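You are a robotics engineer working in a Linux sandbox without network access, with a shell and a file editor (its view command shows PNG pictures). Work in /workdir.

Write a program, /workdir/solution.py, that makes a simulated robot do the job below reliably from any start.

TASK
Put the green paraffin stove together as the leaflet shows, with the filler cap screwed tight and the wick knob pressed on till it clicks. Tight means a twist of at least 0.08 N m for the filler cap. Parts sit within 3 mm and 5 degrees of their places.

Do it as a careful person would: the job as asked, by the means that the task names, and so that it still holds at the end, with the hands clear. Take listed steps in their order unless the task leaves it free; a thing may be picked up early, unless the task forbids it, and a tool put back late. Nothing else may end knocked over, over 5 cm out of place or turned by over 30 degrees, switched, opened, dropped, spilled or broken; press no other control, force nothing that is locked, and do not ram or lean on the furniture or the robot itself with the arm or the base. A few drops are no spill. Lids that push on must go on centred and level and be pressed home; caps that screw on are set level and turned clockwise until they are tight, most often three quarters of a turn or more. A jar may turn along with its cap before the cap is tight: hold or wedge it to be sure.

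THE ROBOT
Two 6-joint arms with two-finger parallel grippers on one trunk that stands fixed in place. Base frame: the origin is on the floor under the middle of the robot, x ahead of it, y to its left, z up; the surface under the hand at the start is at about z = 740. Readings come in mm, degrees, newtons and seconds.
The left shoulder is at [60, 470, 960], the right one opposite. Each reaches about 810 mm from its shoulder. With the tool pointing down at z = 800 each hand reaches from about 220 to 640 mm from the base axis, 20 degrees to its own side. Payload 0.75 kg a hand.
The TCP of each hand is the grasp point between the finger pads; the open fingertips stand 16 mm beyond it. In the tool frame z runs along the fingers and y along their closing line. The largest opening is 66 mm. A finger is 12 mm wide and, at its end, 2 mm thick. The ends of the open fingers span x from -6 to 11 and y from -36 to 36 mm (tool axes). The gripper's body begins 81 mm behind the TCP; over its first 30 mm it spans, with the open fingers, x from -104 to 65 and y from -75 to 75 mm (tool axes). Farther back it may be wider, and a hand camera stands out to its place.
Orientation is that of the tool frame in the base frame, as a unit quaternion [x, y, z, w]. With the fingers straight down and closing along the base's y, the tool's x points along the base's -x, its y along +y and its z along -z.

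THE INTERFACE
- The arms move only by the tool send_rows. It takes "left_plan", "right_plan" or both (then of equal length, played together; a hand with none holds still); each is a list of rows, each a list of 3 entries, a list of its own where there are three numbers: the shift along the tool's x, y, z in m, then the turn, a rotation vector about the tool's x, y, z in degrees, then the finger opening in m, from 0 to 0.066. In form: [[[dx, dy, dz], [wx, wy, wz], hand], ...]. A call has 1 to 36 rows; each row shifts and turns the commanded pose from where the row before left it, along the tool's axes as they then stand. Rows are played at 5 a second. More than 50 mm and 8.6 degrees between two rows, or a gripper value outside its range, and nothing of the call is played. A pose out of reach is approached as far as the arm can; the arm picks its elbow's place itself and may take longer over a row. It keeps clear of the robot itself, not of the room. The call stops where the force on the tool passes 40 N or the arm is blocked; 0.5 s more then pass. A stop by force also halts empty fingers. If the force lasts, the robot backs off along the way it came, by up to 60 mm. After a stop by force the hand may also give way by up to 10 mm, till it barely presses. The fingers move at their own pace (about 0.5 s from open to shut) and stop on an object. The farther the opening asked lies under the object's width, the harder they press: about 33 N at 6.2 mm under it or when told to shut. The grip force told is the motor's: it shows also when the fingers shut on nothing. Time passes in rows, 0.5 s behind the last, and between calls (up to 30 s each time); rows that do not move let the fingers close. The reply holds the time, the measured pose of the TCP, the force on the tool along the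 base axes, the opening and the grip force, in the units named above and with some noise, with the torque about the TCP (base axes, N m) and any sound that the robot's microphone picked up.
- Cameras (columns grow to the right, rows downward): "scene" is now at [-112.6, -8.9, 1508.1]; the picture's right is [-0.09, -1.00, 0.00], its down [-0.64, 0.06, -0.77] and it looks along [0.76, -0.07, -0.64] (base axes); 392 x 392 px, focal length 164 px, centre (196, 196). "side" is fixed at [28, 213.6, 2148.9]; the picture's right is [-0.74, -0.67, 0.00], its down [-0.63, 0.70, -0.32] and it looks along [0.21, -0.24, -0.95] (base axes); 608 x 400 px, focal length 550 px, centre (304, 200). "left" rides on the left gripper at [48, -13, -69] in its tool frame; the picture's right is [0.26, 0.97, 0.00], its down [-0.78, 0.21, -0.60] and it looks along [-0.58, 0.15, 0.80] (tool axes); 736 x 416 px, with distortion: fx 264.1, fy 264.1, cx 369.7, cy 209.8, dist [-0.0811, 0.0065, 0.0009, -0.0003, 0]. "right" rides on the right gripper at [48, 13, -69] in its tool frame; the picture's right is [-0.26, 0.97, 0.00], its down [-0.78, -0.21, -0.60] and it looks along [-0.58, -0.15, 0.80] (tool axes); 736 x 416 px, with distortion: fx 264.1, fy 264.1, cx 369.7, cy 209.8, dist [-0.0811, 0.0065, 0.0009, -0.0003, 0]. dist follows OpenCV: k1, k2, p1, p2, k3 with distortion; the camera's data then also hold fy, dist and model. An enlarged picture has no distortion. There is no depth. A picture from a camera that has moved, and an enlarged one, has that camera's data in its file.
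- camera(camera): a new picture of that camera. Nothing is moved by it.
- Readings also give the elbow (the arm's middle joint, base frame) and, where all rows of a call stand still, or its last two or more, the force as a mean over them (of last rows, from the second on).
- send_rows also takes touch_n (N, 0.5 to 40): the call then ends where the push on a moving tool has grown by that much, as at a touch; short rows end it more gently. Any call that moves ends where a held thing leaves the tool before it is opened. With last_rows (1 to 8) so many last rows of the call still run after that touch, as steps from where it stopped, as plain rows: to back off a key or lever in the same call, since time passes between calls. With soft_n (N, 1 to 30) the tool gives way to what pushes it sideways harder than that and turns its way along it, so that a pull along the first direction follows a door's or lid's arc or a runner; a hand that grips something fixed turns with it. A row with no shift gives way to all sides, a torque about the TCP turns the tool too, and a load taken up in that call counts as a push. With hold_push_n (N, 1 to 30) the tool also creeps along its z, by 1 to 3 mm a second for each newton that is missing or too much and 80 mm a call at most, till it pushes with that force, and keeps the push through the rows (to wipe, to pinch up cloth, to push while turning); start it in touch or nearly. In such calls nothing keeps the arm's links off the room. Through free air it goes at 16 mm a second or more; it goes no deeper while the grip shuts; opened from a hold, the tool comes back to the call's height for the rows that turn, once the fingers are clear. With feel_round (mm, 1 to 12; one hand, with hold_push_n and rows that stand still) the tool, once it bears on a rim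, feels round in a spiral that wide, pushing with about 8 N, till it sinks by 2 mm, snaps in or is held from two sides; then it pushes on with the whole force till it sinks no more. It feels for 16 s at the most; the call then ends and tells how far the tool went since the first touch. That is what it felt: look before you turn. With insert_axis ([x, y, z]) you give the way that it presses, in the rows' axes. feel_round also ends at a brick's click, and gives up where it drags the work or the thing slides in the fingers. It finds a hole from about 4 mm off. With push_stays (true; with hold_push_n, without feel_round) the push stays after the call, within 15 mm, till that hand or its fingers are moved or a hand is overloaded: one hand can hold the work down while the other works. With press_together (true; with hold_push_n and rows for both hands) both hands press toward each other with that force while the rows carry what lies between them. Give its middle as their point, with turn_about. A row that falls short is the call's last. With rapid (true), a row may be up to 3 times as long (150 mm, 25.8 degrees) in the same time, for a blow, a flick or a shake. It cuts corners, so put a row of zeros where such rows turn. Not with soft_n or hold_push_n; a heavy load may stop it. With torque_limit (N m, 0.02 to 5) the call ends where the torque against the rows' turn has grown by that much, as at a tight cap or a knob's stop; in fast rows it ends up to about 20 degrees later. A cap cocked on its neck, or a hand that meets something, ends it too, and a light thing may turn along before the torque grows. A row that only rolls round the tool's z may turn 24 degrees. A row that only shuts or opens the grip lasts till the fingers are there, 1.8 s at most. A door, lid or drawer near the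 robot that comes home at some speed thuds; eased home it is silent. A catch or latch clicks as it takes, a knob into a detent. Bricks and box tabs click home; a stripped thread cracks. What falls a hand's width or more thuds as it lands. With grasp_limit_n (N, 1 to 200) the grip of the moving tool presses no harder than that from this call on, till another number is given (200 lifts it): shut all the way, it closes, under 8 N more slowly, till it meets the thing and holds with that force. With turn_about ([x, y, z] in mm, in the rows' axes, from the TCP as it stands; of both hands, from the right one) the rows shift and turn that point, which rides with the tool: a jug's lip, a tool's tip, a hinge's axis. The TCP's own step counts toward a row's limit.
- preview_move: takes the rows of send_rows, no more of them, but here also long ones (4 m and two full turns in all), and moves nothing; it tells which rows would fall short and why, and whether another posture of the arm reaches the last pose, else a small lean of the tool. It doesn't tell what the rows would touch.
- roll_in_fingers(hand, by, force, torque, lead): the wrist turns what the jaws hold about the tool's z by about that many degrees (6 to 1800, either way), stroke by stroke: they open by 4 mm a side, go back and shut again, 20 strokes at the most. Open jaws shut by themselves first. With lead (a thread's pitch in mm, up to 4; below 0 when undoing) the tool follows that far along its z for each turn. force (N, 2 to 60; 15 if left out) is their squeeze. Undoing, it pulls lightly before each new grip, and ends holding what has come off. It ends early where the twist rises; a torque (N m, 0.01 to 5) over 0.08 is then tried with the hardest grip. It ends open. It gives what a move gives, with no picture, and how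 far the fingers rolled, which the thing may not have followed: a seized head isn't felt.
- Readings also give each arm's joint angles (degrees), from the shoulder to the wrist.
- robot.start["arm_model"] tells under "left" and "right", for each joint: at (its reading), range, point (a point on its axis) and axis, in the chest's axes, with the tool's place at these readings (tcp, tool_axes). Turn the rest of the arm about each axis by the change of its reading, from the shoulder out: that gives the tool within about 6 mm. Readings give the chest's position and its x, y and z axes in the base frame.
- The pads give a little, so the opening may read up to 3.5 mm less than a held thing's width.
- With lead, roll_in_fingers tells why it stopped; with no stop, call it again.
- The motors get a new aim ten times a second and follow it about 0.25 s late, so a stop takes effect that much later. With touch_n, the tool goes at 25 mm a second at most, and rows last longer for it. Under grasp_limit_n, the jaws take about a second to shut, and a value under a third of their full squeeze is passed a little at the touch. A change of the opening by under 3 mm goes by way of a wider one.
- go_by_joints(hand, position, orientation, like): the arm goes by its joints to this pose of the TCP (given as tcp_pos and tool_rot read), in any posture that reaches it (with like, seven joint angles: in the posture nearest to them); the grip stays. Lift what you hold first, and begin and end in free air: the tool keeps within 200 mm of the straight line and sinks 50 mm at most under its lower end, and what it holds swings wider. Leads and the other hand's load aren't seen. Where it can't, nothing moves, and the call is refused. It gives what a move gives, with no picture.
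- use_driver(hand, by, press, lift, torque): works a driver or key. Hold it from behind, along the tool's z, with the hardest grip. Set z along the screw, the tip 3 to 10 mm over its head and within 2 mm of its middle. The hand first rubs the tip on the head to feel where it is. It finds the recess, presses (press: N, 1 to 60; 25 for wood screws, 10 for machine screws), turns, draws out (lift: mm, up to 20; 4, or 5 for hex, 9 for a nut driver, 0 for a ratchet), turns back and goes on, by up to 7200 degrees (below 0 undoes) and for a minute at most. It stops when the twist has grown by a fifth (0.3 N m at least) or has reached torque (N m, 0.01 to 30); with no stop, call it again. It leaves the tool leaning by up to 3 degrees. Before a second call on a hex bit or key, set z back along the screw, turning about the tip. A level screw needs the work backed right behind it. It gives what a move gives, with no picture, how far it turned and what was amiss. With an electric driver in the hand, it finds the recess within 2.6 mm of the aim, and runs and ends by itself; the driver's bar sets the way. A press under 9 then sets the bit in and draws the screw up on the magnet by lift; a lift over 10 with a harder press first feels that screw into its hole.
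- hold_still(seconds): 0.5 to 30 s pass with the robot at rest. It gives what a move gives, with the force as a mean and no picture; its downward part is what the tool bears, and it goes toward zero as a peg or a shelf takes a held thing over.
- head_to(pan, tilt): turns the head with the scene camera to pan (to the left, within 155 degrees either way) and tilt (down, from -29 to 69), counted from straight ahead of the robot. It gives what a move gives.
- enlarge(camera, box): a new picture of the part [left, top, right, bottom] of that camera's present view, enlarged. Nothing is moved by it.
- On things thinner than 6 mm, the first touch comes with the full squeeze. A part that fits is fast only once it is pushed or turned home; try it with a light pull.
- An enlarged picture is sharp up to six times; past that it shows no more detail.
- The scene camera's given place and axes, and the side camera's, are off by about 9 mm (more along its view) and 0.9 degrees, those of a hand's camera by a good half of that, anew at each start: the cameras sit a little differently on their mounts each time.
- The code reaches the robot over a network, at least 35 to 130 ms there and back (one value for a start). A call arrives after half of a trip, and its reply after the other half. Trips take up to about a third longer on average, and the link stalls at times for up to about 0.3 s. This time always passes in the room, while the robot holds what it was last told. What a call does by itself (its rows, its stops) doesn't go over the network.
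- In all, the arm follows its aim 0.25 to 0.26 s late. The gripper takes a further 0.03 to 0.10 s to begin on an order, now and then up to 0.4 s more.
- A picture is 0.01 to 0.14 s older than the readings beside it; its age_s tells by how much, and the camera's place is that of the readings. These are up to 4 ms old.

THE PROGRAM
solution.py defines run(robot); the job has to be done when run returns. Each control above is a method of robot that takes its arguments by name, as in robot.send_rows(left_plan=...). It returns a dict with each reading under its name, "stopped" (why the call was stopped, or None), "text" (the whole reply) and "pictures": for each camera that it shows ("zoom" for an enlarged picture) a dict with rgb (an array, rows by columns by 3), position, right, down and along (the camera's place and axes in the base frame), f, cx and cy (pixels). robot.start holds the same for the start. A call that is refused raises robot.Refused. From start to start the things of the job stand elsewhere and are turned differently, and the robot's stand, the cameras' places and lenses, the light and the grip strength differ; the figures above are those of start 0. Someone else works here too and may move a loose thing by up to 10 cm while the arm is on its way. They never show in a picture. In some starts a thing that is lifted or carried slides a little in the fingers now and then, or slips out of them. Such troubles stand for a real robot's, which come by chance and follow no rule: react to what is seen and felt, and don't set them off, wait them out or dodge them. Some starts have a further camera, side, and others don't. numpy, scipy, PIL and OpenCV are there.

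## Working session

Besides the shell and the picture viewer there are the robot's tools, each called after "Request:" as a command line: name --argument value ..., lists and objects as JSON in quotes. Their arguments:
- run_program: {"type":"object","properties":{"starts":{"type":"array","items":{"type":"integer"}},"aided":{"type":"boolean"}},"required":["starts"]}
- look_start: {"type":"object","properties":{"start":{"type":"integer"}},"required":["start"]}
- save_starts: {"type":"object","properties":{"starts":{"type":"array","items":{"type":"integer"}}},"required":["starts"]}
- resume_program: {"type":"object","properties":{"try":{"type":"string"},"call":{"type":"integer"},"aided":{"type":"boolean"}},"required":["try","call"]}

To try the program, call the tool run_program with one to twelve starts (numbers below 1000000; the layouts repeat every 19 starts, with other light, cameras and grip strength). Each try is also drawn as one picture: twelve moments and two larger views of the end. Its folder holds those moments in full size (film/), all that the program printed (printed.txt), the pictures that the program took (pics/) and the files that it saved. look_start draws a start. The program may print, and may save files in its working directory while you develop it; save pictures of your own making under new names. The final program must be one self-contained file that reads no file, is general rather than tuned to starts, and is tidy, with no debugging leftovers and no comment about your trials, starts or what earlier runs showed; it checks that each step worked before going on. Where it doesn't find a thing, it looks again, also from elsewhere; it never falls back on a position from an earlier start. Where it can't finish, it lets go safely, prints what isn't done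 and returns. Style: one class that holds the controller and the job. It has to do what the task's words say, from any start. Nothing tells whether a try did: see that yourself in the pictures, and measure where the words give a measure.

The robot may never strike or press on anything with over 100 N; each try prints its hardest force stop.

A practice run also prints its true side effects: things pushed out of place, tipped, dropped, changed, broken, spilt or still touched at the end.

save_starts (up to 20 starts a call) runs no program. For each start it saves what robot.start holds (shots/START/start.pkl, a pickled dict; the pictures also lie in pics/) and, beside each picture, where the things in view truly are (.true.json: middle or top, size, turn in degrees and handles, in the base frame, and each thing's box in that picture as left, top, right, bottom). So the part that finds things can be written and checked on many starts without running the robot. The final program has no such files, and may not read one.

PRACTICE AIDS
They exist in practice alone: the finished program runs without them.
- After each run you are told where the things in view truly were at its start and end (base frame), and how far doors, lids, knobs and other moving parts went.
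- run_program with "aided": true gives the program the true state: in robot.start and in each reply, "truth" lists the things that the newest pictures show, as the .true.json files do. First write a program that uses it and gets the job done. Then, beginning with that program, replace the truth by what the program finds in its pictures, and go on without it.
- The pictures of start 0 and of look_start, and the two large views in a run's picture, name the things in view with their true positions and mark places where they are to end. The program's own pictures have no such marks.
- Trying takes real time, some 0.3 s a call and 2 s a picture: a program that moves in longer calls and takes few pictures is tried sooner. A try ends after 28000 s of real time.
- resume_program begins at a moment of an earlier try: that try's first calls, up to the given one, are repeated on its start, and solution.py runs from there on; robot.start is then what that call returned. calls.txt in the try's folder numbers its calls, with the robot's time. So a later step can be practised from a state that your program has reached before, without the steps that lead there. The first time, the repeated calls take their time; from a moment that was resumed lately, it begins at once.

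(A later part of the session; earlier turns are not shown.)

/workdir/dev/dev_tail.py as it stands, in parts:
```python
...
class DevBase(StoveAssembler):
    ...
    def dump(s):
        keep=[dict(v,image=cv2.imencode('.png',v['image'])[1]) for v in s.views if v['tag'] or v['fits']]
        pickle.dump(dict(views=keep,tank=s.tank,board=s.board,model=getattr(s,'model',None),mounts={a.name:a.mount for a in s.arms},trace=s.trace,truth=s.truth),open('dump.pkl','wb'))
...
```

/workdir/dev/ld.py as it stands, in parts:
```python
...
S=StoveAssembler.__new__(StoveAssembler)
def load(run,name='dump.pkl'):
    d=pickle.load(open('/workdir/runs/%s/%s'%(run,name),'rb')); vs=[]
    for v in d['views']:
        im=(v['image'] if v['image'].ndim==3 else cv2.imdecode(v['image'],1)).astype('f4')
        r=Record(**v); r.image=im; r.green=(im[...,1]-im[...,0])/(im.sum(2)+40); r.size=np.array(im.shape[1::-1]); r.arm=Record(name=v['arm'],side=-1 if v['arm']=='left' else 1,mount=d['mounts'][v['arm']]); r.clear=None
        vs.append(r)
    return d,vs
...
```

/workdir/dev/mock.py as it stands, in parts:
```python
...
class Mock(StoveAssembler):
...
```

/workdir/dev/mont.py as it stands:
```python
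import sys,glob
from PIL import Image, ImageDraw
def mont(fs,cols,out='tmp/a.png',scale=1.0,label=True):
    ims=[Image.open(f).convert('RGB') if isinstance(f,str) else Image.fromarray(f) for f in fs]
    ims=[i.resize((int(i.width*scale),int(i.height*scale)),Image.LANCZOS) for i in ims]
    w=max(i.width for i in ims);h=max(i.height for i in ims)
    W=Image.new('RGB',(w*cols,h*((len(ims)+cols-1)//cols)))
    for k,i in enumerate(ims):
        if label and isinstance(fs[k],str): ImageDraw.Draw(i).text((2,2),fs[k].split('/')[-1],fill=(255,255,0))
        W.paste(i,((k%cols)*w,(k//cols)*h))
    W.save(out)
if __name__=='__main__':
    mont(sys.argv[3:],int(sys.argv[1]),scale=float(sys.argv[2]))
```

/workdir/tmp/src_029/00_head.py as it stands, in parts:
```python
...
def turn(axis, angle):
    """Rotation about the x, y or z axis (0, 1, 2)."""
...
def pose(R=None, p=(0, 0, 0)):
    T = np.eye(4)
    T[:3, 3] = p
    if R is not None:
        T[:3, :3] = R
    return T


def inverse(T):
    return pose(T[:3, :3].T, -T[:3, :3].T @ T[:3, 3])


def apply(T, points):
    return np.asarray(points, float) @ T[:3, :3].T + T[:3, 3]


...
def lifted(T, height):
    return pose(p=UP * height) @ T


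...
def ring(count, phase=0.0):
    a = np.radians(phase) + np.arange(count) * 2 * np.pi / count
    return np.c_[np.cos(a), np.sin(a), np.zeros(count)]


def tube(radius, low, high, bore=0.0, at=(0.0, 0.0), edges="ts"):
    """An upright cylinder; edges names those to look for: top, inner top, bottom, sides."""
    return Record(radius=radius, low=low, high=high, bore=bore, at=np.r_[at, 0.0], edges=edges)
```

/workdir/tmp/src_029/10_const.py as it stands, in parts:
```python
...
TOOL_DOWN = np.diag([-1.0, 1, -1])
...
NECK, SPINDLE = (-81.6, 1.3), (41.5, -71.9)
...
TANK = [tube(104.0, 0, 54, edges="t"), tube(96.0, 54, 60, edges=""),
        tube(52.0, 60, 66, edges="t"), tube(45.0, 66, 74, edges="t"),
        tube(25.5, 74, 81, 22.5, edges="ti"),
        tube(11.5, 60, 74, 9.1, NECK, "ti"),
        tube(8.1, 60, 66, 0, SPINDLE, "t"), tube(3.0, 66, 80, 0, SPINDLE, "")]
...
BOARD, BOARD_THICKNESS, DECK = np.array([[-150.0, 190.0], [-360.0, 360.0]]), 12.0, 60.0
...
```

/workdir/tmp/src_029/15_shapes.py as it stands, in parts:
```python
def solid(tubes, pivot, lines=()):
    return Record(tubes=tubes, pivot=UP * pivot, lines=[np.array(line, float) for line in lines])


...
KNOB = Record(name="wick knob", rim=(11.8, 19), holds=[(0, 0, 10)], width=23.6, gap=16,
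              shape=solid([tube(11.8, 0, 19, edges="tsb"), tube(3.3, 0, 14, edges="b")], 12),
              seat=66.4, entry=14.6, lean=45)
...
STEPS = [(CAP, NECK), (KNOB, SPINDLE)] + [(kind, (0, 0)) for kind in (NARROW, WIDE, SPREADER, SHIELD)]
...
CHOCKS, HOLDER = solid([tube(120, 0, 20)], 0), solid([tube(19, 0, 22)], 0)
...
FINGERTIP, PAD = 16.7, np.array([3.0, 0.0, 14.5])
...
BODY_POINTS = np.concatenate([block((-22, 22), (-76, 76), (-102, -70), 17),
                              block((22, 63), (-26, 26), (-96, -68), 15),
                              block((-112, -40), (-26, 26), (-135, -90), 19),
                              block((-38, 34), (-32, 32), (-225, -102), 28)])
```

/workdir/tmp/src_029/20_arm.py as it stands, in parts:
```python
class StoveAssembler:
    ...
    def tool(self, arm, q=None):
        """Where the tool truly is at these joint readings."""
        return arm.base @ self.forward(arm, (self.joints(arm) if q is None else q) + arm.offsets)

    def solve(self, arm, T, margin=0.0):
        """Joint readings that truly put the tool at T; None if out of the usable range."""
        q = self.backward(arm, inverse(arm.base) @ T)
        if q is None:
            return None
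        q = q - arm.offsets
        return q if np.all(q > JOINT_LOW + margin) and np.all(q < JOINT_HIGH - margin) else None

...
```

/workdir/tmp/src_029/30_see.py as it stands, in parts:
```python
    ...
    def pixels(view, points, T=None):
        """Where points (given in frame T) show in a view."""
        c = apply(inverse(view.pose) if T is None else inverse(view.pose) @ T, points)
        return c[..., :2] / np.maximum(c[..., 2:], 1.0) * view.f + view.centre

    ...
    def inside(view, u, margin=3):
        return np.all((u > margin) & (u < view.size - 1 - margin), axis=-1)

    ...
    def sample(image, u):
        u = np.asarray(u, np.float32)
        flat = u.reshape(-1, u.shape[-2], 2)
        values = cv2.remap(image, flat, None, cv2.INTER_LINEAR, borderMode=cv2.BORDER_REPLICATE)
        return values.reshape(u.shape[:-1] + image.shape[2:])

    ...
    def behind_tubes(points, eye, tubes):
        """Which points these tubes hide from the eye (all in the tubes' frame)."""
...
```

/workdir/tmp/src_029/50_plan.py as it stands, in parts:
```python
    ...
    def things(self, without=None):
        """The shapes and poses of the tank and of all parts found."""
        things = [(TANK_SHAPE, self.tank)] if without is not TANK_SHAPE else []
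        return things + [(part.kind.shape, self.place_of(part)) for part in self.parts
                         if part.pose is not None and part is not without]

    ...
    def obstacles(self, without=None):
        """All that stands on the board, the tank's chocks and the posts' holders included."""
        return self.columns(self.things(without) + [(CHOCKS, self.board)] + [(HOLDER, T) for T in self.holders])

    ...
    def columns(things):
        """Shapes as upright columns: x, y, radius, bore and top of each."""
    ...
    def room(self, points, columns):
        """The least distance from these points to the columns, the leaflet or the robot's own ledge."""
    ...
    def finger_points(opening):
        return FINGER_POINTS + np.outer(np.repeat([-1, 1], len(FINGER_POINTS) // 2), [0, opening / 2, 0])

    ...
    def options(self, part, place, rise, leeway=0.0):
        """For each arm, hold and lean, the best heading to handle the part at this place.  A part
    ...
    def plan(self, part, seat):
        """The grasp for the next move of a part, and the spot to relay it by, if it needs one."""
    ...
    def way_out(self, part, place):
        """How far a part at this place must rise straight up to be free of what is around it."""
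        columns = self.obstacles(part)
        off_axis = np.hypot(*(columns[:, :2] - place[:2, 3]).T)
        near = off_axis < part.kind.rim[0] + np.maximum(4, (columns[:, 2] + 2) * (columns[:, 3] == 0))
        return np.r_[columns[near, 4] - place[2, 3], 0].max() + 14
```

View /workdir/tmp/a.png

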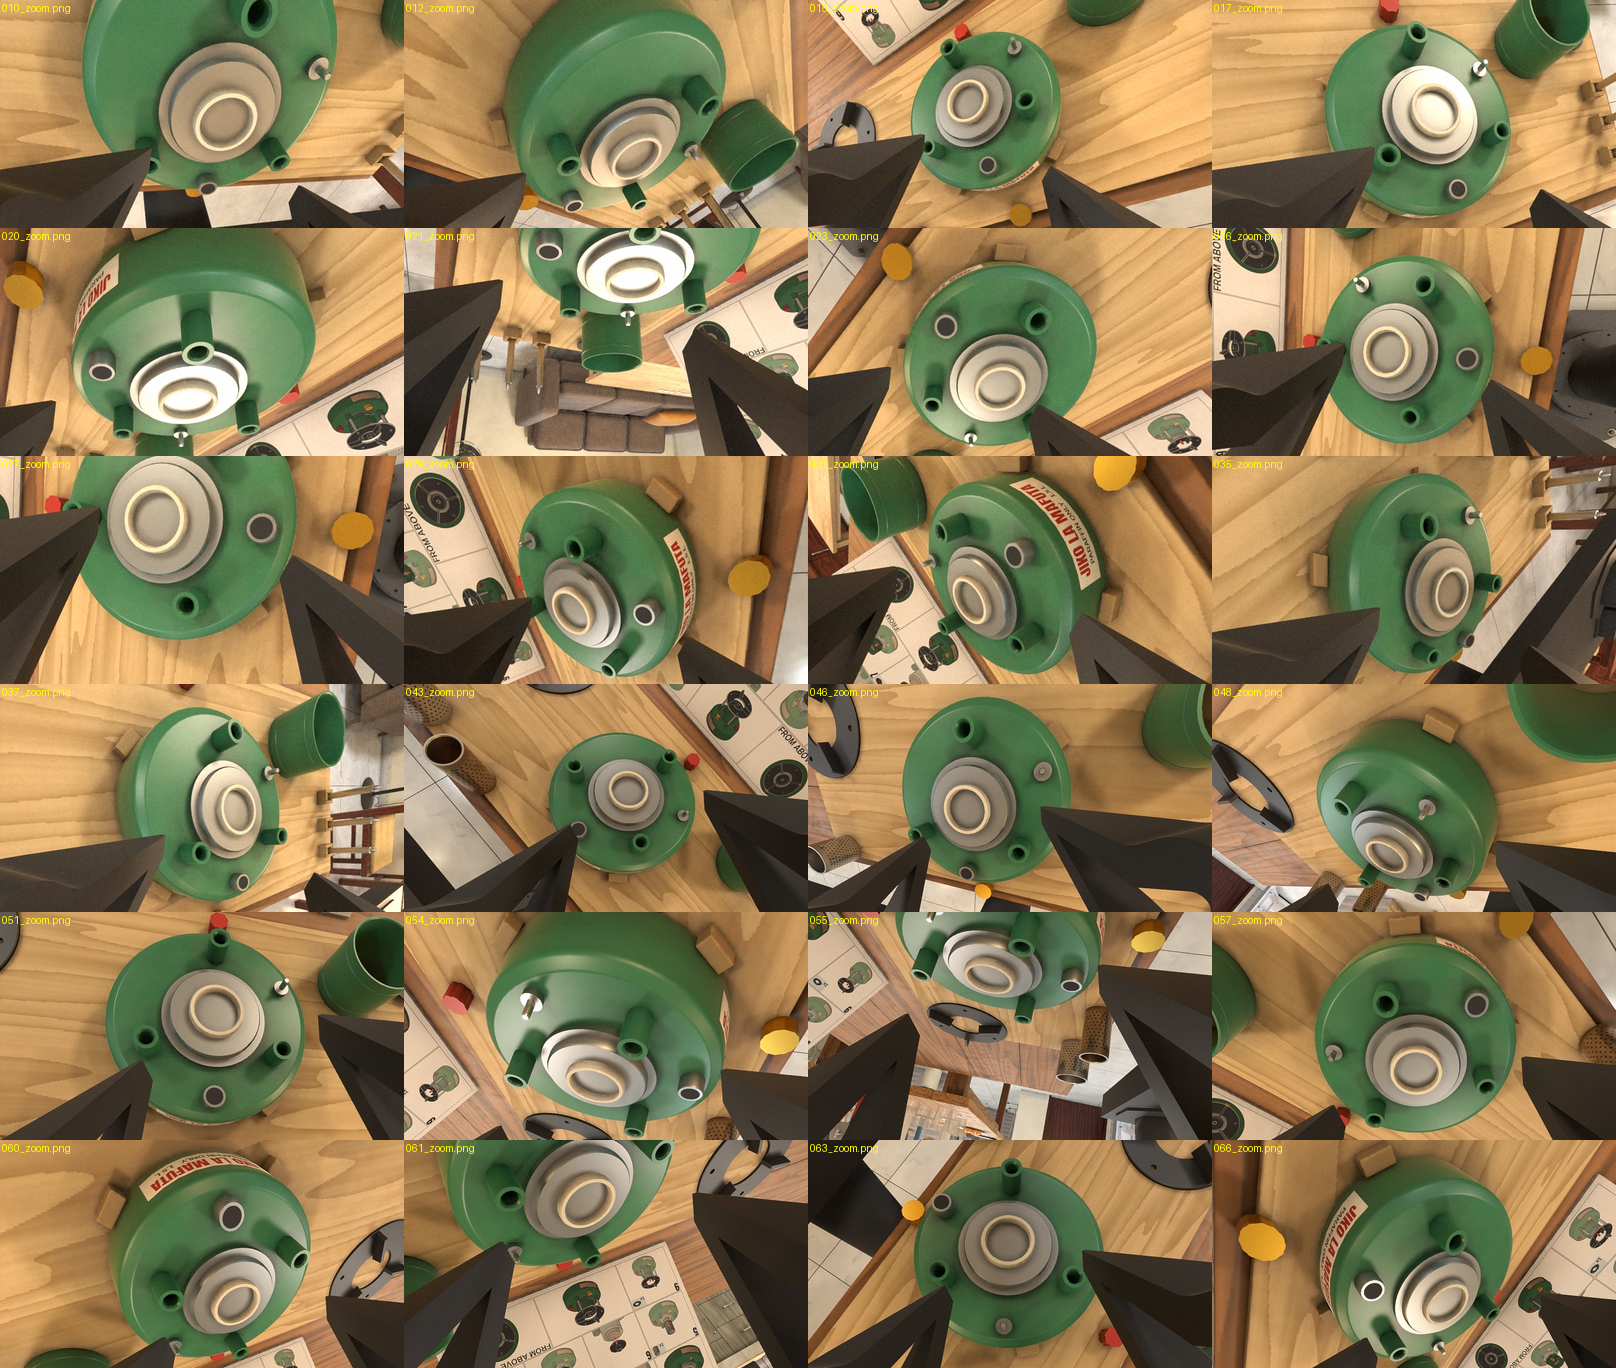

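```bash
cd /workdir && cat > tmp/k1.py <<'E'
exec(open('/workdir/dev/ld.py').read())
ims=[]
for run in ['026_start200','026_start203','026_start206']:
    d,vs=load(run)
    print(d.keys(), len(vs))
    tank=d['tank']
    for h in (16,):
        st=[]
        for v in vs[:45]:
            v.pose=v.tool@v.arm.mount if hasattr(v,'tool') else v.pose
            x,y=np.meshgrid(np.arange(-140,140,0.5),np.arange(-140,140,0.5),indexing='ij')
            P=apply(tank,np.dstack([x,y,np.full(x.shape,h)]))
            u=S.pixels(v,P); im=S.sample(v.image,u); ok=S.inside(v,u)
            hid=S.behind_tubes(np.dstack([x,y,np.full(x.shape,h)]).reshape(-1,3),apply(inverse(tank),v.pose[:3,3]),TANK).reshape(x.shape)
            ok&=~hid&(im.sum(2)>200)
            im=im/np.median(im[ok].mean(1))*130 if ok.sum()>100 else im
            im[~ok]=np.nan; st.append(im)
        m=np.nan_to_num(np.nanmedian(st[2:],0)); m=np.clip((m-60)*1.6,0,255).astype('u1').copy()
        for a in (45,135,225,315):
            c=112*ring(1,a)[0]; cv2.circle(m,(int((c[1]+140)*2),int((c[0]+140)*2)),34,(255,0,0),1)
        ims.append(m)
mont(ims,3,'tmp/a.png',1.0)
E
python3 tmp/k1.py 2>&1 | tail -8
```

```text
/workdir/tmp/k1.py:18: RuntimeWarning: All-NaN slice encountered
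  m=np.nan_to_num(np.nanmedian(st[2:],0)); m=np.clip((m-60)*1.6,0,255).astype('u1').copy()
dict_keys(['views', 'tank', 'board', 'model', 'mounts', 'trace', 'truth']) 112
dict_keys(['views', 'tank', 'board', 'model', 'mounts', 'trace', 'truth']) 113
dict_keys(['views', 'tank', 'board', 'model', 'mounts', 'trace', 'truth']) 124
```

View /workdir/tmp/a.png

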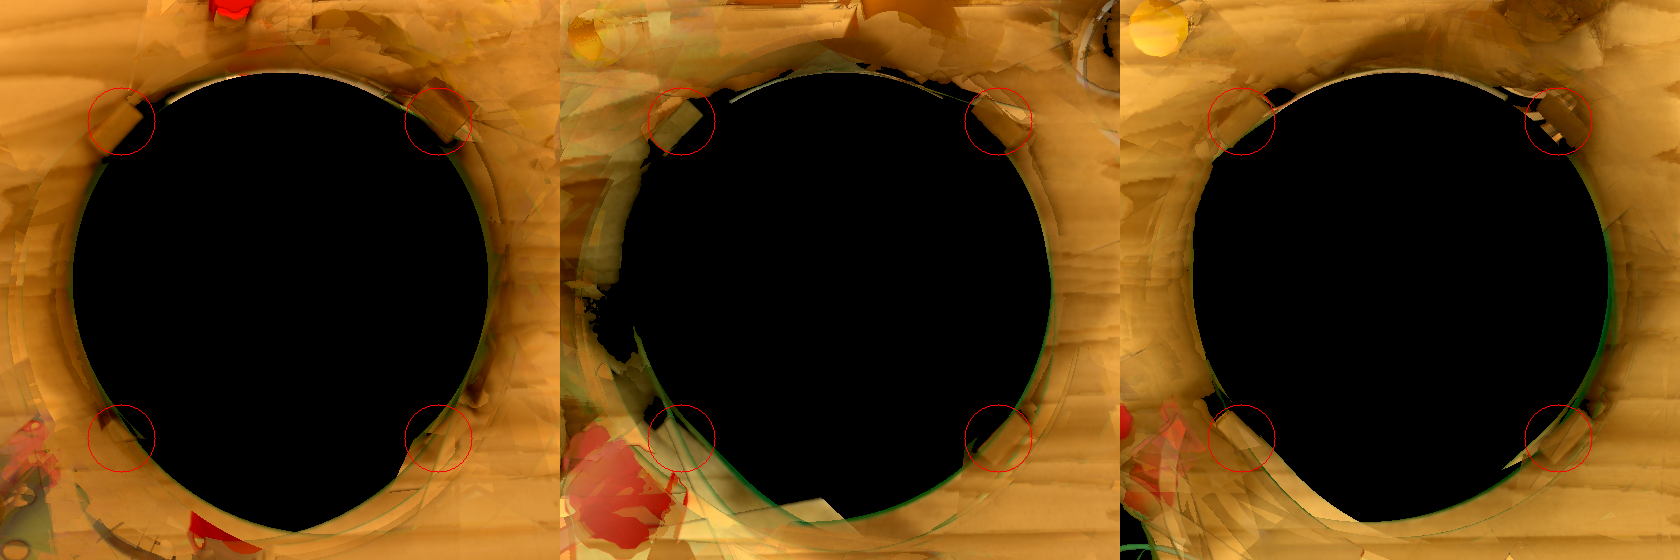

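```bash
cd /workdir && nproc && free -g | head -2 && cat > dev/moved.py <<'E'
# how often does a moved part leave no plan?
import os
os.environ['OMP_NUM_THREADS']=os.environ['OPENBLAS_NUM_THREADS']='1'
import sys,pickle
argv=sys.argv[1:]; sys.argv=sys.argv[:1]
__name__='x'
exec(open('/workdir/dev/mock.py').read())
__name__='__main__'
from multiprocessing import Pool
def state(n,step):
    s=Mock(n)
    for p,(k,at) in list(zip(s.parts,STEPS))[:step]:
        p.pose=s.tank@pose(p=(*at,k.seat)); p.seated=True
    return s
REAL=solid([tube(6.5,0,16,at=tuple(turn(2,a)[:2,:2]@[112,y])) for a in (45,135,225,315) for y in (-8,0,8)],0)
def sample(a):
    n,step=a; s=state(n,step); part=s.parts[step]; rng=np.random.default_rng(n*10+step); P0=part.pose; out=[]
    cols=s.columns(s.things(part)+[(REAL,s.board)]+[(HOLDER,T) for T in s.holders])*[1,1,1,0,1]
    while len(out)<N:
        T=pose(p=rng.uniform(40,100)*ring(1,rng.uniform(0,360))[0])@P0
        loc=apply(inverse(s.board),T[:3,3])[:2]; r=part.kind.rim[0]
        gap=(np.hypot(*(cols[:,:2]-T[:2,3]).T)-cols[:,2]-r).min()
        if gap<2 or np.any(loc<BOARD[:,0]+0.5*r) or np.any(loc>BOARD[:,1]-0.5*r):
            if rng.random()<0.002: break
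            continue
        part.pose=T; k,at=STEPS[step]
        p=s.plan(part,s.tank@pose(p=(*at,k.seat)))
        out.append((n,step,T,gap,p.cost,None if p.way is None else p.way.hold[2]-k.holds[0][2]))
    return out
N=int(argv[0]) if argv else 6
def main():
    with Pool(os.cpu_count()) as P: res=sum(P.map(sample,[(n,st) for n in range(19) for st in (0,1,2,3,4,5,9)],1),[])
    pickle.dump(res,open('/workdir/tmp/moved.pkl','wb'))
    for st in (0,1,2,3,4,5,9):
        r=[x for x in res if x[1]==st]
        print(STEPS[st][0].name,len(r),'none',sum(x[5] is None for x in r),'leeway',sum(bool(x[5]) for x in r))
    for x in res:
        if x[5] is None: print(x[0],STEPS[x[1]][0].name,x[2][:2,3],'rel',x[2][:2,3]-Mock(x[0]).tank[:2,3],'gap %.0f'%x[3])
if argv: main()
E
time timeout 560 python3 dev/moved.py 4
```

```text
2
               total        used        free      shared  buff/cache   available
Mem:               3           0           3           0           0           3
filler cap 71 none 0 leeway 1
wick knob 72 none 1 leeway 2
narrow sleeve 76 none 0 leeway 0
wide sleeve 72 none 0 leeway 0
flame spreader 76 none 0 leeway 1
heat shield 76 none 0 leeway 0
pot support 76 none 0 leeway 0
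8 wick knob [306.77 113.14] rel [-118.23   -6.86] gap 3
real	4m12.110s
user	8m17.843s
sys	0m0.186s
```

```bash
cd /workdir && cat > tmp/k2.py <<'E'
import sys; sys.argv=sys.argv[:1]
exec(open('/workdir/dev/moved.py').read())
n=310%19
s=state(n,1); print(s.tank[:3,3])
part=s.parts[1]; part.pose=pose(p=(531,-48,752)); seat=s.tank@pose(p=(*SPINDLE,KNOB.seat))
for name,C in (('ring',CHOCKS),('real',REAL)):
    CHOCKS=C
    for lw in (0,1.5,3,4.5):
        o=s.options(part,part.pose,s.way_out(part,part.pose),lw)
        print(name,lw,s.way_out(part,part.pose),[(k[0],k[2],v.heading,round(v.cost)) for k,v in o.items()])
# side leans
cols=s.obstacles(part)
for arm in s.arms:
  for side in (-20,-15,-10,-5,0,5,10,15,20):
    best=(-99,)
    for lean in range(-30,46,5):
        for h in range(0,360,4):
            T=part.pose@pose(turn(2,h))@pose(turn(1,-lean)@turn(0,side)@TOOL_DOWN,(0,0,12))@pose(p=-PAD)
            if s.solve(arm,T,-2) is None or s.solve(arm,lifted(T,20),-4) is None: continue
            r=min(s.room(apply(T,s.finger_points(23.6+7)),cols),s.room(apply(T,BODY_POINTS),cols)-4)
            best=max(best,(round(r,1),lean,h,s.solve(arm,T,-2).round()[2]))
    print(arm.name,side,best)
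E
python3 tmp/k2.py
```

```text
[425.  20. 752.]
ring 0 34.0 []
ring 1.5 34.0 []
ring 3 34.0 []
ring 4.5 34.0 []
real 0 14.0 []
real 1.5 14.0 []
real 3 14.0 []
real 4.5 14.0 []
left -20 (np.float64(-17.1), 25, 344, np.float64(36.0))
left -15 (np.float64(-18.8), 30, 328, np.float64(39.0))
left -10 (np.float64(-17.6), 30, 328, np.float64(37.0))
left -5 (np.float64(-20.0), 35, 304, np.float64(41.0))
left 0 (np.float64(-18.8), 35, 296, np.float64(41.0))
left 5 (np.float64(-21.3), 35, 296, np.float64(45.0))
left 10 (np.float64(-21.5), 30, 300, np.float64(36.0))
left 15 (np.float64(-23.5), 30, 288, np.float64(41.0))
left 20 (np.float64(-22.9), -25, 160, np.float64(38.0))
right -20 (np.float64(-0.0), 5, 152, np.float64(51.0))
right -15 (np.float64(0.6), 0, 148, np.float64(46.0))
right -10 (np.float64(2.0), 0, 152, np.float64(31.0))
right -5 (np.float64(-2.5), -20, 264, np.float64(36.0))
right 0 (np.float64(-1.8), -20, 280, np.float64(32.0))
right 5 (np.float64(-2.6), 15, 336, np.float64(33.0))
right 10 (np.float64(2.0), 5, 336, np.float64(36.0))
right 15 (np.float64(0.2), 10, 328, np.float64(51.0))
right 20 (np.float64(0.1), 5, 336, np.float64(56.0))
```

```bash
cd /workdir && cat dev/e7.py | head -90; cat dev/mk.sh; cat tmp/presets.py; grep -hE "STROKE|TWIST|ROLL" runs/026_start200/log.txt | head -60
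```

```text
def run(robot):
    key=np.array([v for a in('left','right') for v in robot.start['pictures'][a]['position']])
    n=next((n for n,p in PRESETS.items() if np.abs(key-p['key']).max()<0.5),None)
    s=DevBase(robot); s.log('preset',n)
    try:
        if n is None: s.setup()
        else: s.preset(PRESETS[n])
        s.drawing=1; s.verbose=1
        for step in range(10):
            if not s.mount(step): print('FAILED',step); break
        s.travel(s.active,PARKED)
    except Exception: print(traceback.format_exc()[-700:]); s.log(traceback.format_exc())
    s.dump()
#!/bin/bash
cd /workdir; cat src/[0-8]*.py dev/dev_tail.py "$@" > solution.py; python3 -c "import ast;ast.parse(open('solution.py').read())"
import zlib
PRESETS=pickle.loads(zlib.decompress(base64.b64decode(b'eJzVWXk4lN37t5OtZCmpLJWEZDcy5jxZshVGvbRby9gZIyGyhOolZFpoUVFJQoRCc4aiyJJdRfayE0pk+c5Meb+vvH2vfr9rfl3f3/njeS7385n7fO773OeczzkCWc7vlmKgNX+ilBEz5RHB7HTYh/IScvVycfeRs7R1wx+Wc/FyJjhY4/HWPsQINk9ba2drPDGWGMFKw1DedgQf98NUC9MRFPH0qXCiGdVbBCOaaGxsbDhHabSHEQOBaKPNQetvDx4hhlFwOFYclzZHfByl+ez+u6minNJORf/ddITazD3/bqL5ynAg/2g6E/MNRSBGcOLdvOxxlgRrVycijjmC2xJ/2NbN1ZOA97IlUDjj2CLYXe2+BRdLNGIIJWoz2hC/hcBoxGLEEkbEcSwMDMe9OKzT2oHfEjkCGP6pBfoiCw0/4rA/fP8BFxj+k+//xlGCtYlgdXGzO+xMxK3DbaDGgts4H4kU5Y/Np7UQRgaGxvtBKravhBEH/zomh2OzkCE1A7essBX+IaDMHX67CkqH15ctE/oAPfrWjL/60AN4+g8GJp1/BARdfR++QrMjNsc+p273YSB/GWlXCq5gQPYZ3HjFES5GlhW+7Dx0cRx0L+WoUE9eimwXaldmcnoG5WJupExJv4BioyJTM/dfgturA+ovpOaCB0N37EUzq2HbBiMncdmPIFJgz+bVOTjAxSQ0OfyuF4qeUDtM+OAITEufLIkc6gczBvV3ppc9BAJRkUEvRepguMveyXYHbrJngZz/MOyAax+6qOQZT4HBqgvoU+zPoGnvIw33VkHk2ODn5zuuMpCXeJR15liUgodqbqpmPa3ww7V4ac/Ueth+ZVJgz9xjuOHuxOxcSzWQxa2LsZ8dgQehmY3O4yKoJ6RJjOsuAryPcZH5JW7fE+1ujSd4Eg8SpfyJESzubp6H/yHp38pnM6U48Bboy1ZFebDE/gtRtHYYzg9bLltDxLbGo8h3O5jHzX//msxaM3LFivyzQe/rHW1hP/5rxeHpT8Rp/CeS0lhHl6i3D+DnOXcProF/kzzA7FRy3TMQ+W4H87gFJKddfg/JNe+XDxaPD0PO0mH95y9TFpL8GoR8t4N53Px3VoupzUs7rX9Cgs4kz6R/ukieHQZrW07LcLXGLBzucE/kux3M4xaQTHT9PSSNe7eoDZfUQoY/dPh53YYWktzoh3y3g79w39u3mrQj/xaS+7u2ENdfHoY+u5LtudieLRzuziDkux3M4xaQnLb+PSTZDwgoSd6OQc//aEEmJwjfOxmBC3HfSa52+y8gaX/s/wHJRr//DpJJQ8kVPuF9gH+G72RPV/vCmuQPRL7bwTxu/nuwzMyFcHHvn5D4H5I87GVEVW04Jqm/CSbuBepIidZQi5TW6+hFSgvtuQhVil8kq1B/ySqc+M8SRAexxODzQwp+xKHJP0sN7fWLYgmn8M8y6fI3mdRTPvf1g5IykiD91Ds/eRSyDCyVE/xUA2ODy66hg1/C9eUvWQ9drwGoVt0BJZ4iYNJ3VcUqpxXslbAqIYe8hi3Fu0ounSwDxhHmy/SFZmHbGwLvpprl5NJEkX7/8BHoZOI4d0hiBIwkcvoyne+AM9jNtr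d03wDNUuxoO4wFEcnKzhBAaLE1hPzx4wTo6z7QOLGdstKpcU1OXbgB9i33b3PobYamiVX64ag/INMqiVDFhAm4pmHtAQ2/SqAoLSjpn30TlC//qrWedSnCe8c7d051DrDphrWw6C8je3hWBKSNM5ExBdzp2oxM5NGBh6H12FUIqrTCQorxFXAK40IsYkvhXUNn6W1abWCDAGNE82QuOMvZKba1fwJyGCjvJjo/ha4b7hibuycDJi3peFGBOogktw8mvfeFtBSjaALp59PpMqUWZJwfUipjGNwkKfDzJQ6RGmTd7nWqzZEuP1JNiUd5IJsCQkanbgxh3N5mzVJxe8MyhHHVfFA9l4mgSySQGeRvvt+ImsNMEfuvW1XzgcjLoTRc/ITmZbQ/HeY8jeRO+49Upzv9UEosW8dIeVM7p9SPyUGh2blPr1YeQ1JMH9sdUhvDsCq60IIJ1lXK5wds8Kn/3Gu3UG+yw/3bycgxOXB3UsU0CMMGuNOYaP4kFUMEDtGLpO7WvEezFKd65eozwjys8GCvmIqkgBm4feYs27aXXkjK4KrOS26sgCWh9hS181V9T0xflulCtorMIT17Z6Sxs1R3iYAZbKjl2C3zUhegA9y0qP4K/BQ6gumxelJJPiX30YbngU24lkIVD0wWybMezpjBcHQacotreyH3rRxMcyp5wGBx0xQVF0jKqciIEgMC9zYicl6eCKPEXq6WzBnStkyByZtRYnDs5YmvVNzIc+7YCT86kTTa3zxNdRoXHh8UlVGPqb6fkz9iuhqsYk/LYsgPQr40pM6QKutJ+h5Vg1ScdHSVkTOvAjjDdZPR39aG/BF3LOK16WoYo3Yry5VXAZ4PSO+j4jYv81AyDaATyQxZVDV1eEJYn8Eyc1ZQ8f6+lp4tFoh7GW/gUQlCrn6+fCBBiRXKXlcYpnZu/PmpRb6cPDxhEb2WFYUnMyqIsJjZYmFsjLMTk5w8iGbeUUj1V3kx70AbvUjy3DQiUzvvvP64o9vvA4nLyGSqpw/A2vMxKRXCfoi7rtbn5IYPmMHma61UHN9s+cYnUBUoXV9RuSfSi8y/VlSqqQ8AXfWjhXVQFVbPfE2g4jYy6B9UodfEgZk276iRDyT7XXqzdpxk5S5i0M6MhSQrEGm2lYBo8WdV21/4jMnDSl2bouDcH0sF8ETZgBh0tSlrrBfZIUgHpjNjgXJtfdPKKBtoyvLs+CQFh448W7CKXiQzMzP7ZyhOs++gWs29+klIaTx6xXILuH3lsN/Hu96IM39egfy5AQyHXONraoZssk76eD1Age1+EQ6Of3qR7cTY6vmWW4DrdSnaJQ9QcJf9zWKqv1caD6t16UXSNvakXqIhCbZW1U3jSyi6XYfJFm2wEt6ZImWV7gpE1idsi/QoGQZF2fkFVNyZMVdc0tpdwAy3lhHT6oA47dqwBS29C54M/BAhJ80BWAQloqkjc5553emCX61JijbiXqSNpl0WSRxhjUWmgzGL7pdGCItuoSQ9yD/qrITfo43IAT+k4Ecc6icpoos2cmSjCKNv8ij2qOU9g30KZGbkfLR6TC0EI6mCBoE5UAut+0h44h14MpjcmTM9DLvmRFfOWhOBJ7eremX+K1ikrRMTu30c+LHnStcunwHTR3Y++uTNg+i2nGq3fM9PNmruSHGZnoIGrttr/jTGgjLl8AdJOwthn0LTVQ2JerAj5aGUbPAz2L6FW7K5LB+IBW3ia4h6CxpjWJO2uJbD89GsnfcS42Dg+x7jet8rYNI30tFZHg/S3TfrfKhqB49mC84tv3UDMIwdJPi31gG80Lple4OvwzfIgW7+c1/hIbYuNukpHvKkyYGwIj8OJJ01LtdU/jM8g5gPiwYsI5vvbGCNGS8HDPJTj0PY64Dt1rGSqs4i0PRkqOfmn9kwQmeaVHbqLZQVr9KaSSsH6eUvzvFWpYATYtZfSjpJ8JXC6gl2PTvwK/LoW7q1AyvrVs1QZ/RkgW2a54ZZksxccc3yTaugnZceIxvPccR574XZ8fWzmHPkdJr4cEVU3PUsx0jcyjFOG17akBWnQkZFNq0CWSez9IMPjWGENqNp/p6aKjeepcNCP89TWO82bddsiWuMIo12kcQ8KkccZdbAow0i/dUWfohm7lSA7UQX5lrFXpoE6C/vTNtsLQDGD+fdXdfhRm57+uXiQZk1YJnKkVLEWgDaVvLQtnaumzmDEifox7NHB6FtiDtUDSzHwnngKU6/3pTuLTCvhkD4QllJE7c93Lc1ngc8KhO4R8U5+ebKYc21gHGZjq+9OA7Z8byo5nLXFjD3fPq2q7kW3CPFeYWKK79odzeJDivpPM87DAq6VL8BpTEfj4bOkCbPnLMZwBrB7dU23hqigYh4AjNnIXEak6RiUEpdJOVedPgLJm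BhwOgVbaT9CHIi7JOlrJkR2Ev8I2P6Gha4ZXfyUnHmLMu4fOg47uJpljQxy2Ll24nq6yZFyO51jo2Wg8KfX4gJHyIgq0It9mvVdWOGiNkTVNx1f/TSc7OScNg7J0WseQeiv7V8XWK0HHj/RUTGf1YSSKqu76XisFxL/MXoOO7smRWZtM2EQ75Z+awg0DGeKVRQNoNxQzdrtcSDkHMuhy4zEgTh9lnuFmr/Z3yqePrY1UCq8tGQV6a2ZGEJhWxTZTPwTlHqgg2bGjwd5R1L9VfDO+7HF0w/nmyqobR5zOG7adCpr5rEmCjb4M7NBrolUK0vu72R8OTGL9j6aozgqFUxFVd60+RuRwIGHNF5H/hmO55cMdqvlc3NBrVSka72BAwUudPzjIozi0zklqVjPg2njjVT/TqSK3la8C9IDEt9duxpVIMhZmsHIksDkBp2gfHsSyUY14trrlJx5mr+BJNObXh4UsI0QxlPbtQpuGzZqAbe66dp7+zUBla3L/pQcfaCwk0IHXmKK2vS1hE975V7Hi3NJcX/4WxlTxAHWfsvFZF2+yHrujTxTEI5mFVq9eVU3JQBy+eiK2gwfGy9sBQGT169QtHZmSAOpWcZFSh2OJCy/AUVl+x0RZie61Lvucg7aMreacP4MVyHcQB2WeJrMiv3Q01XvtdGpsHIGX+zrbqMA6DjXlKHNgWX1e46a8dmCHN4JKNGygjILLyqmNi4B/iIh5IUOc3gBKMzdprC82NoVk59yK+LJ/a/iyeaLKr2WKSBtu9fZDq1+GKJ22ORnpK3Jv+ouvR+j3gSC/ohBT/iDv8kRfQRTx5/iaf4bMcwzh51cn4tpkLiJh8iVYXu3fiwAyRJ5WU/n2kBX4T0A2s/zsH+7j/dPH3igYTOziWyIoVQJjNDlEmXH5HLHNmXIPMVTLusuL8t9wPMvlMZfKOGi3zwhKMrrk4AsQ1ULd2P4yHvvhibLEZR2d7mFejjqBJY/vVLd+oKT/i2gY1LQ/8ZYF7Sn7ViOwuyM+6KeNdINVjVovV1FUctVFIztNJ3vwYlfdSP+0kEg31qhrvX1ZFB0VnVMI6QBNA80ezAgm6DE/Khpsu0BoFW+KaDUQz5wExTr5qpdwqUWplzBTgJIVuOKw3GXPwE9TcqamuQhBC34I2kimUdUG9gmHd4NBkwlN7eJQPyQPhpvS2DaAg1e53bS81YyKxK4hn7X9RAVePQDzuTi4FMZBB/BbYMFB75aCYkpr1QPBl7/u+elEJf8vdCp8l4v8Vinw2/6FL1U/Siqo7GLzIh2EU3qBHRv+cG9fh/LvRA9//TQr/+V6F3GGqp3figiVgc8OSUcpBGKm4NTgzLDUGbNW/cXjxoA1dtTqIKxDoAfj2BdSi3DqT7qVbkMr+BlyqTKjOCOMl1DCTHw2+fA9laySi5hw+Ab1AYzv7wR8Aud+fx6tNtoFtS+fg0ryhiGM9vGXg0E56a3qJgcSATzNbnKZ3wyYHSYP1eLG82ROFfH+2QHAfE9yHWIQ4f4Ll92RmbZR+Byj+QthmjPLhO0KnN4I4dtMiVZ2rtboLayoPPUS01INdbcpo5qA3KxzdcjMayIaSoiabprYxksmGwCESNQsEU8+WKMlyIo5tat09hPzB/etqfo7AD7NMx6GhLLAbP6lI4hqKeQw2i+pFYnhLwtPwt63liEtg4pn9pFD8OdT8bnzm0ogcoXi8eVmy9AMc82ia3d9wCqJhHGu17DvzaJeqvFYzu5TiaqGhSf9bc7PKepLfvWoAAnhnKu8bp9l8JQSpVDBpOO73HyL42oYl49vUGz83j1sLPzOq3UT7OiHCnmTXAMwPMWeYJk7i1YK/MJG1TPeXAHGpyjA6bYOa3TXD9ylia39i9hZtYngySqnxTZMYfi8GyNDN0YRcBKXaRPpn7cBATUcxI4xk1QsoLLRSFtV2+bLiU/Ui7KW8/U54YmDa0Sz5SKApGjmXQROdVhntn19OR51P7lAKq+OOUOWlCEpwiCbp0pQhMYUFtjxgxOi4EyZo+3Tl3ZRLz1eVxDbX/Cv3INKZ3WwH+042oshY8YjtcclJ0CguvSh0PPtuyFdruz42i+hs8JL7upTf9eJrZOtPytCXBZPbtIw6oZ625/8Q1ETBSdynqQI034snM07QnjwPE/ulKwzUpry6XIorAF84t+imNAcilWNxa6WsiMHaseWMAUQQkX+Km3cuiU4rEuOjIU9XXjnYo5L9bLfdoghkOB0y6kpL5QMca7dubPhIQ5E4K+9YpZuCjOEG7Sj3NsXRHuqwiTPG0KIfyxmQPk2fDHMl8sDrbGZsnqwgwYutoOBmMzrozdOQZ5/DAk+r3obEZy/jAAMb3jOipuHQ9MOkTkqeYH4yU7+rfkz4xROrgbl9JHc9E8+f5pX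zmQLu9IKwpUw/p1rik7p6uBx07Zl7V8ZnD5uNpEdRruOLU4zY9PvTjydkqXko7RCWG11XmdZE4Qm/1aCRoQuMHh9Kn1xxDlu/R8Gep6MKMGB2l5d33YtmtJ/f4QT/pZfHxSG3yxpVpuagETaDCqHeaM5Ufnk269ZwWdwW72Qo6zqOTuyJoh3FhNY63aPEGEhC4n+SPkof6mv5jhmf8kLXBuyafFDZgxlQFrlFx+G65fUZl2mCJu+CSegttspQO7qkbSh408+oqGpdpw3c+SZFU3K29sbWb6Mgz22nLJ9q/lZhS81OP9pKI+tYN97WkIco15uAJ5hPIqYxnypvtezFHtW1p8wPRCt2R2SEBk4rzi7C62uQ05/6mAi1p8LjU0uVqhwSY7r5Ni3vkUtWOVjrWZ+uw0QadmmaogrZ4Z3JuAK5hMbFxVBMHjtf3iITFBCEd6koGO84NAAGWP7O2UXDFR6D4Ul5LeEj12dVTc0HIfuWbt+0yD4CTn3d2nxXTh/tyPqlSDxFh+u+Lhbx++RDhJfcvGFzLMw==')))
[155 280] STROKE False None
[176 310] STROKE False None
[192 334] STROKE False None
[209 356] STROKE True 0.15249999999999997
```

```bash
cd /workdir && grep -h "tight at" runs/*/printed.txt | sort | uniq -c; grep -n "CAP_GRIP" tmp/src_0*/15_shapes.py | head; grep -lE "crack" runs/*/log.txt runs/*/printed.txt 2>/dev/null | head
```

```text
      1 The filler cap is tight at 0.09 N m.
      2 The filler cap is tight at 0.10 N m.
      3 The filler cap is tight at 0.11 N m.
      5 The filler cap is tight at 0.12 N m.
      1 The filler cap is tight at 0.13 N m.
      3 The filler cap is tight at 0.15 N m.
      3 The filler cap is tight at 0.16 N m.
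      3 The filler cap is tight at 0.17 N m.
      4 The filler cap is tight at 0.18 N m.
      1 The filler cap is tight at 0.19 N m.
      1 The filler cap is tight at 0.23 N m.
tmp/src_018/15_shapes.py:41:CAP_HOME, CAP_TWIST, CAP_GRIP, ROLL_FRICTION = 63.3, 0.08, 18.0, 0.045
tmp/src_019/15_shapes.py:41:CAP_HOME, CAP_TWIST, CAP_GRIP, ROLL_FRICTION = 63.3, 0.08, 18.0, 0.045
tmp/src_021/15_shapes.py:43:CAP_HOME, CAP_TWIST, CAP_GRIP, ROLL_FRICTION = 63.3, 0.08, 18.0, 0.045
tmp/src_022/15_shapes.py:43:CAP_HOME, CAP_TWIST, CAP_GRIP, ROLL_FRICTION = 63.3, 0.08, 18.0, 0.045
tmp/src_023/15_shapes.py:43:CAP_HOME, CAP_TWIST, CAP_GRIP, ROLL_FRICTION = 63.3, 0.08, 18.0, 0.045
tmp/src_024/15_shapes.py:43:CAP_HOME, CAP_TWIST, CAP_GRIP, ROLL_FRICTION = 63.3, 0.08, 18.0, 0.045
tmp/src_029/15_shapes.py:43:CAP_HOME, CAP_TWIST, CAP_GRIP, ROLL_FRICTION = 63.3, 0.08, 18.0, 0.045
```

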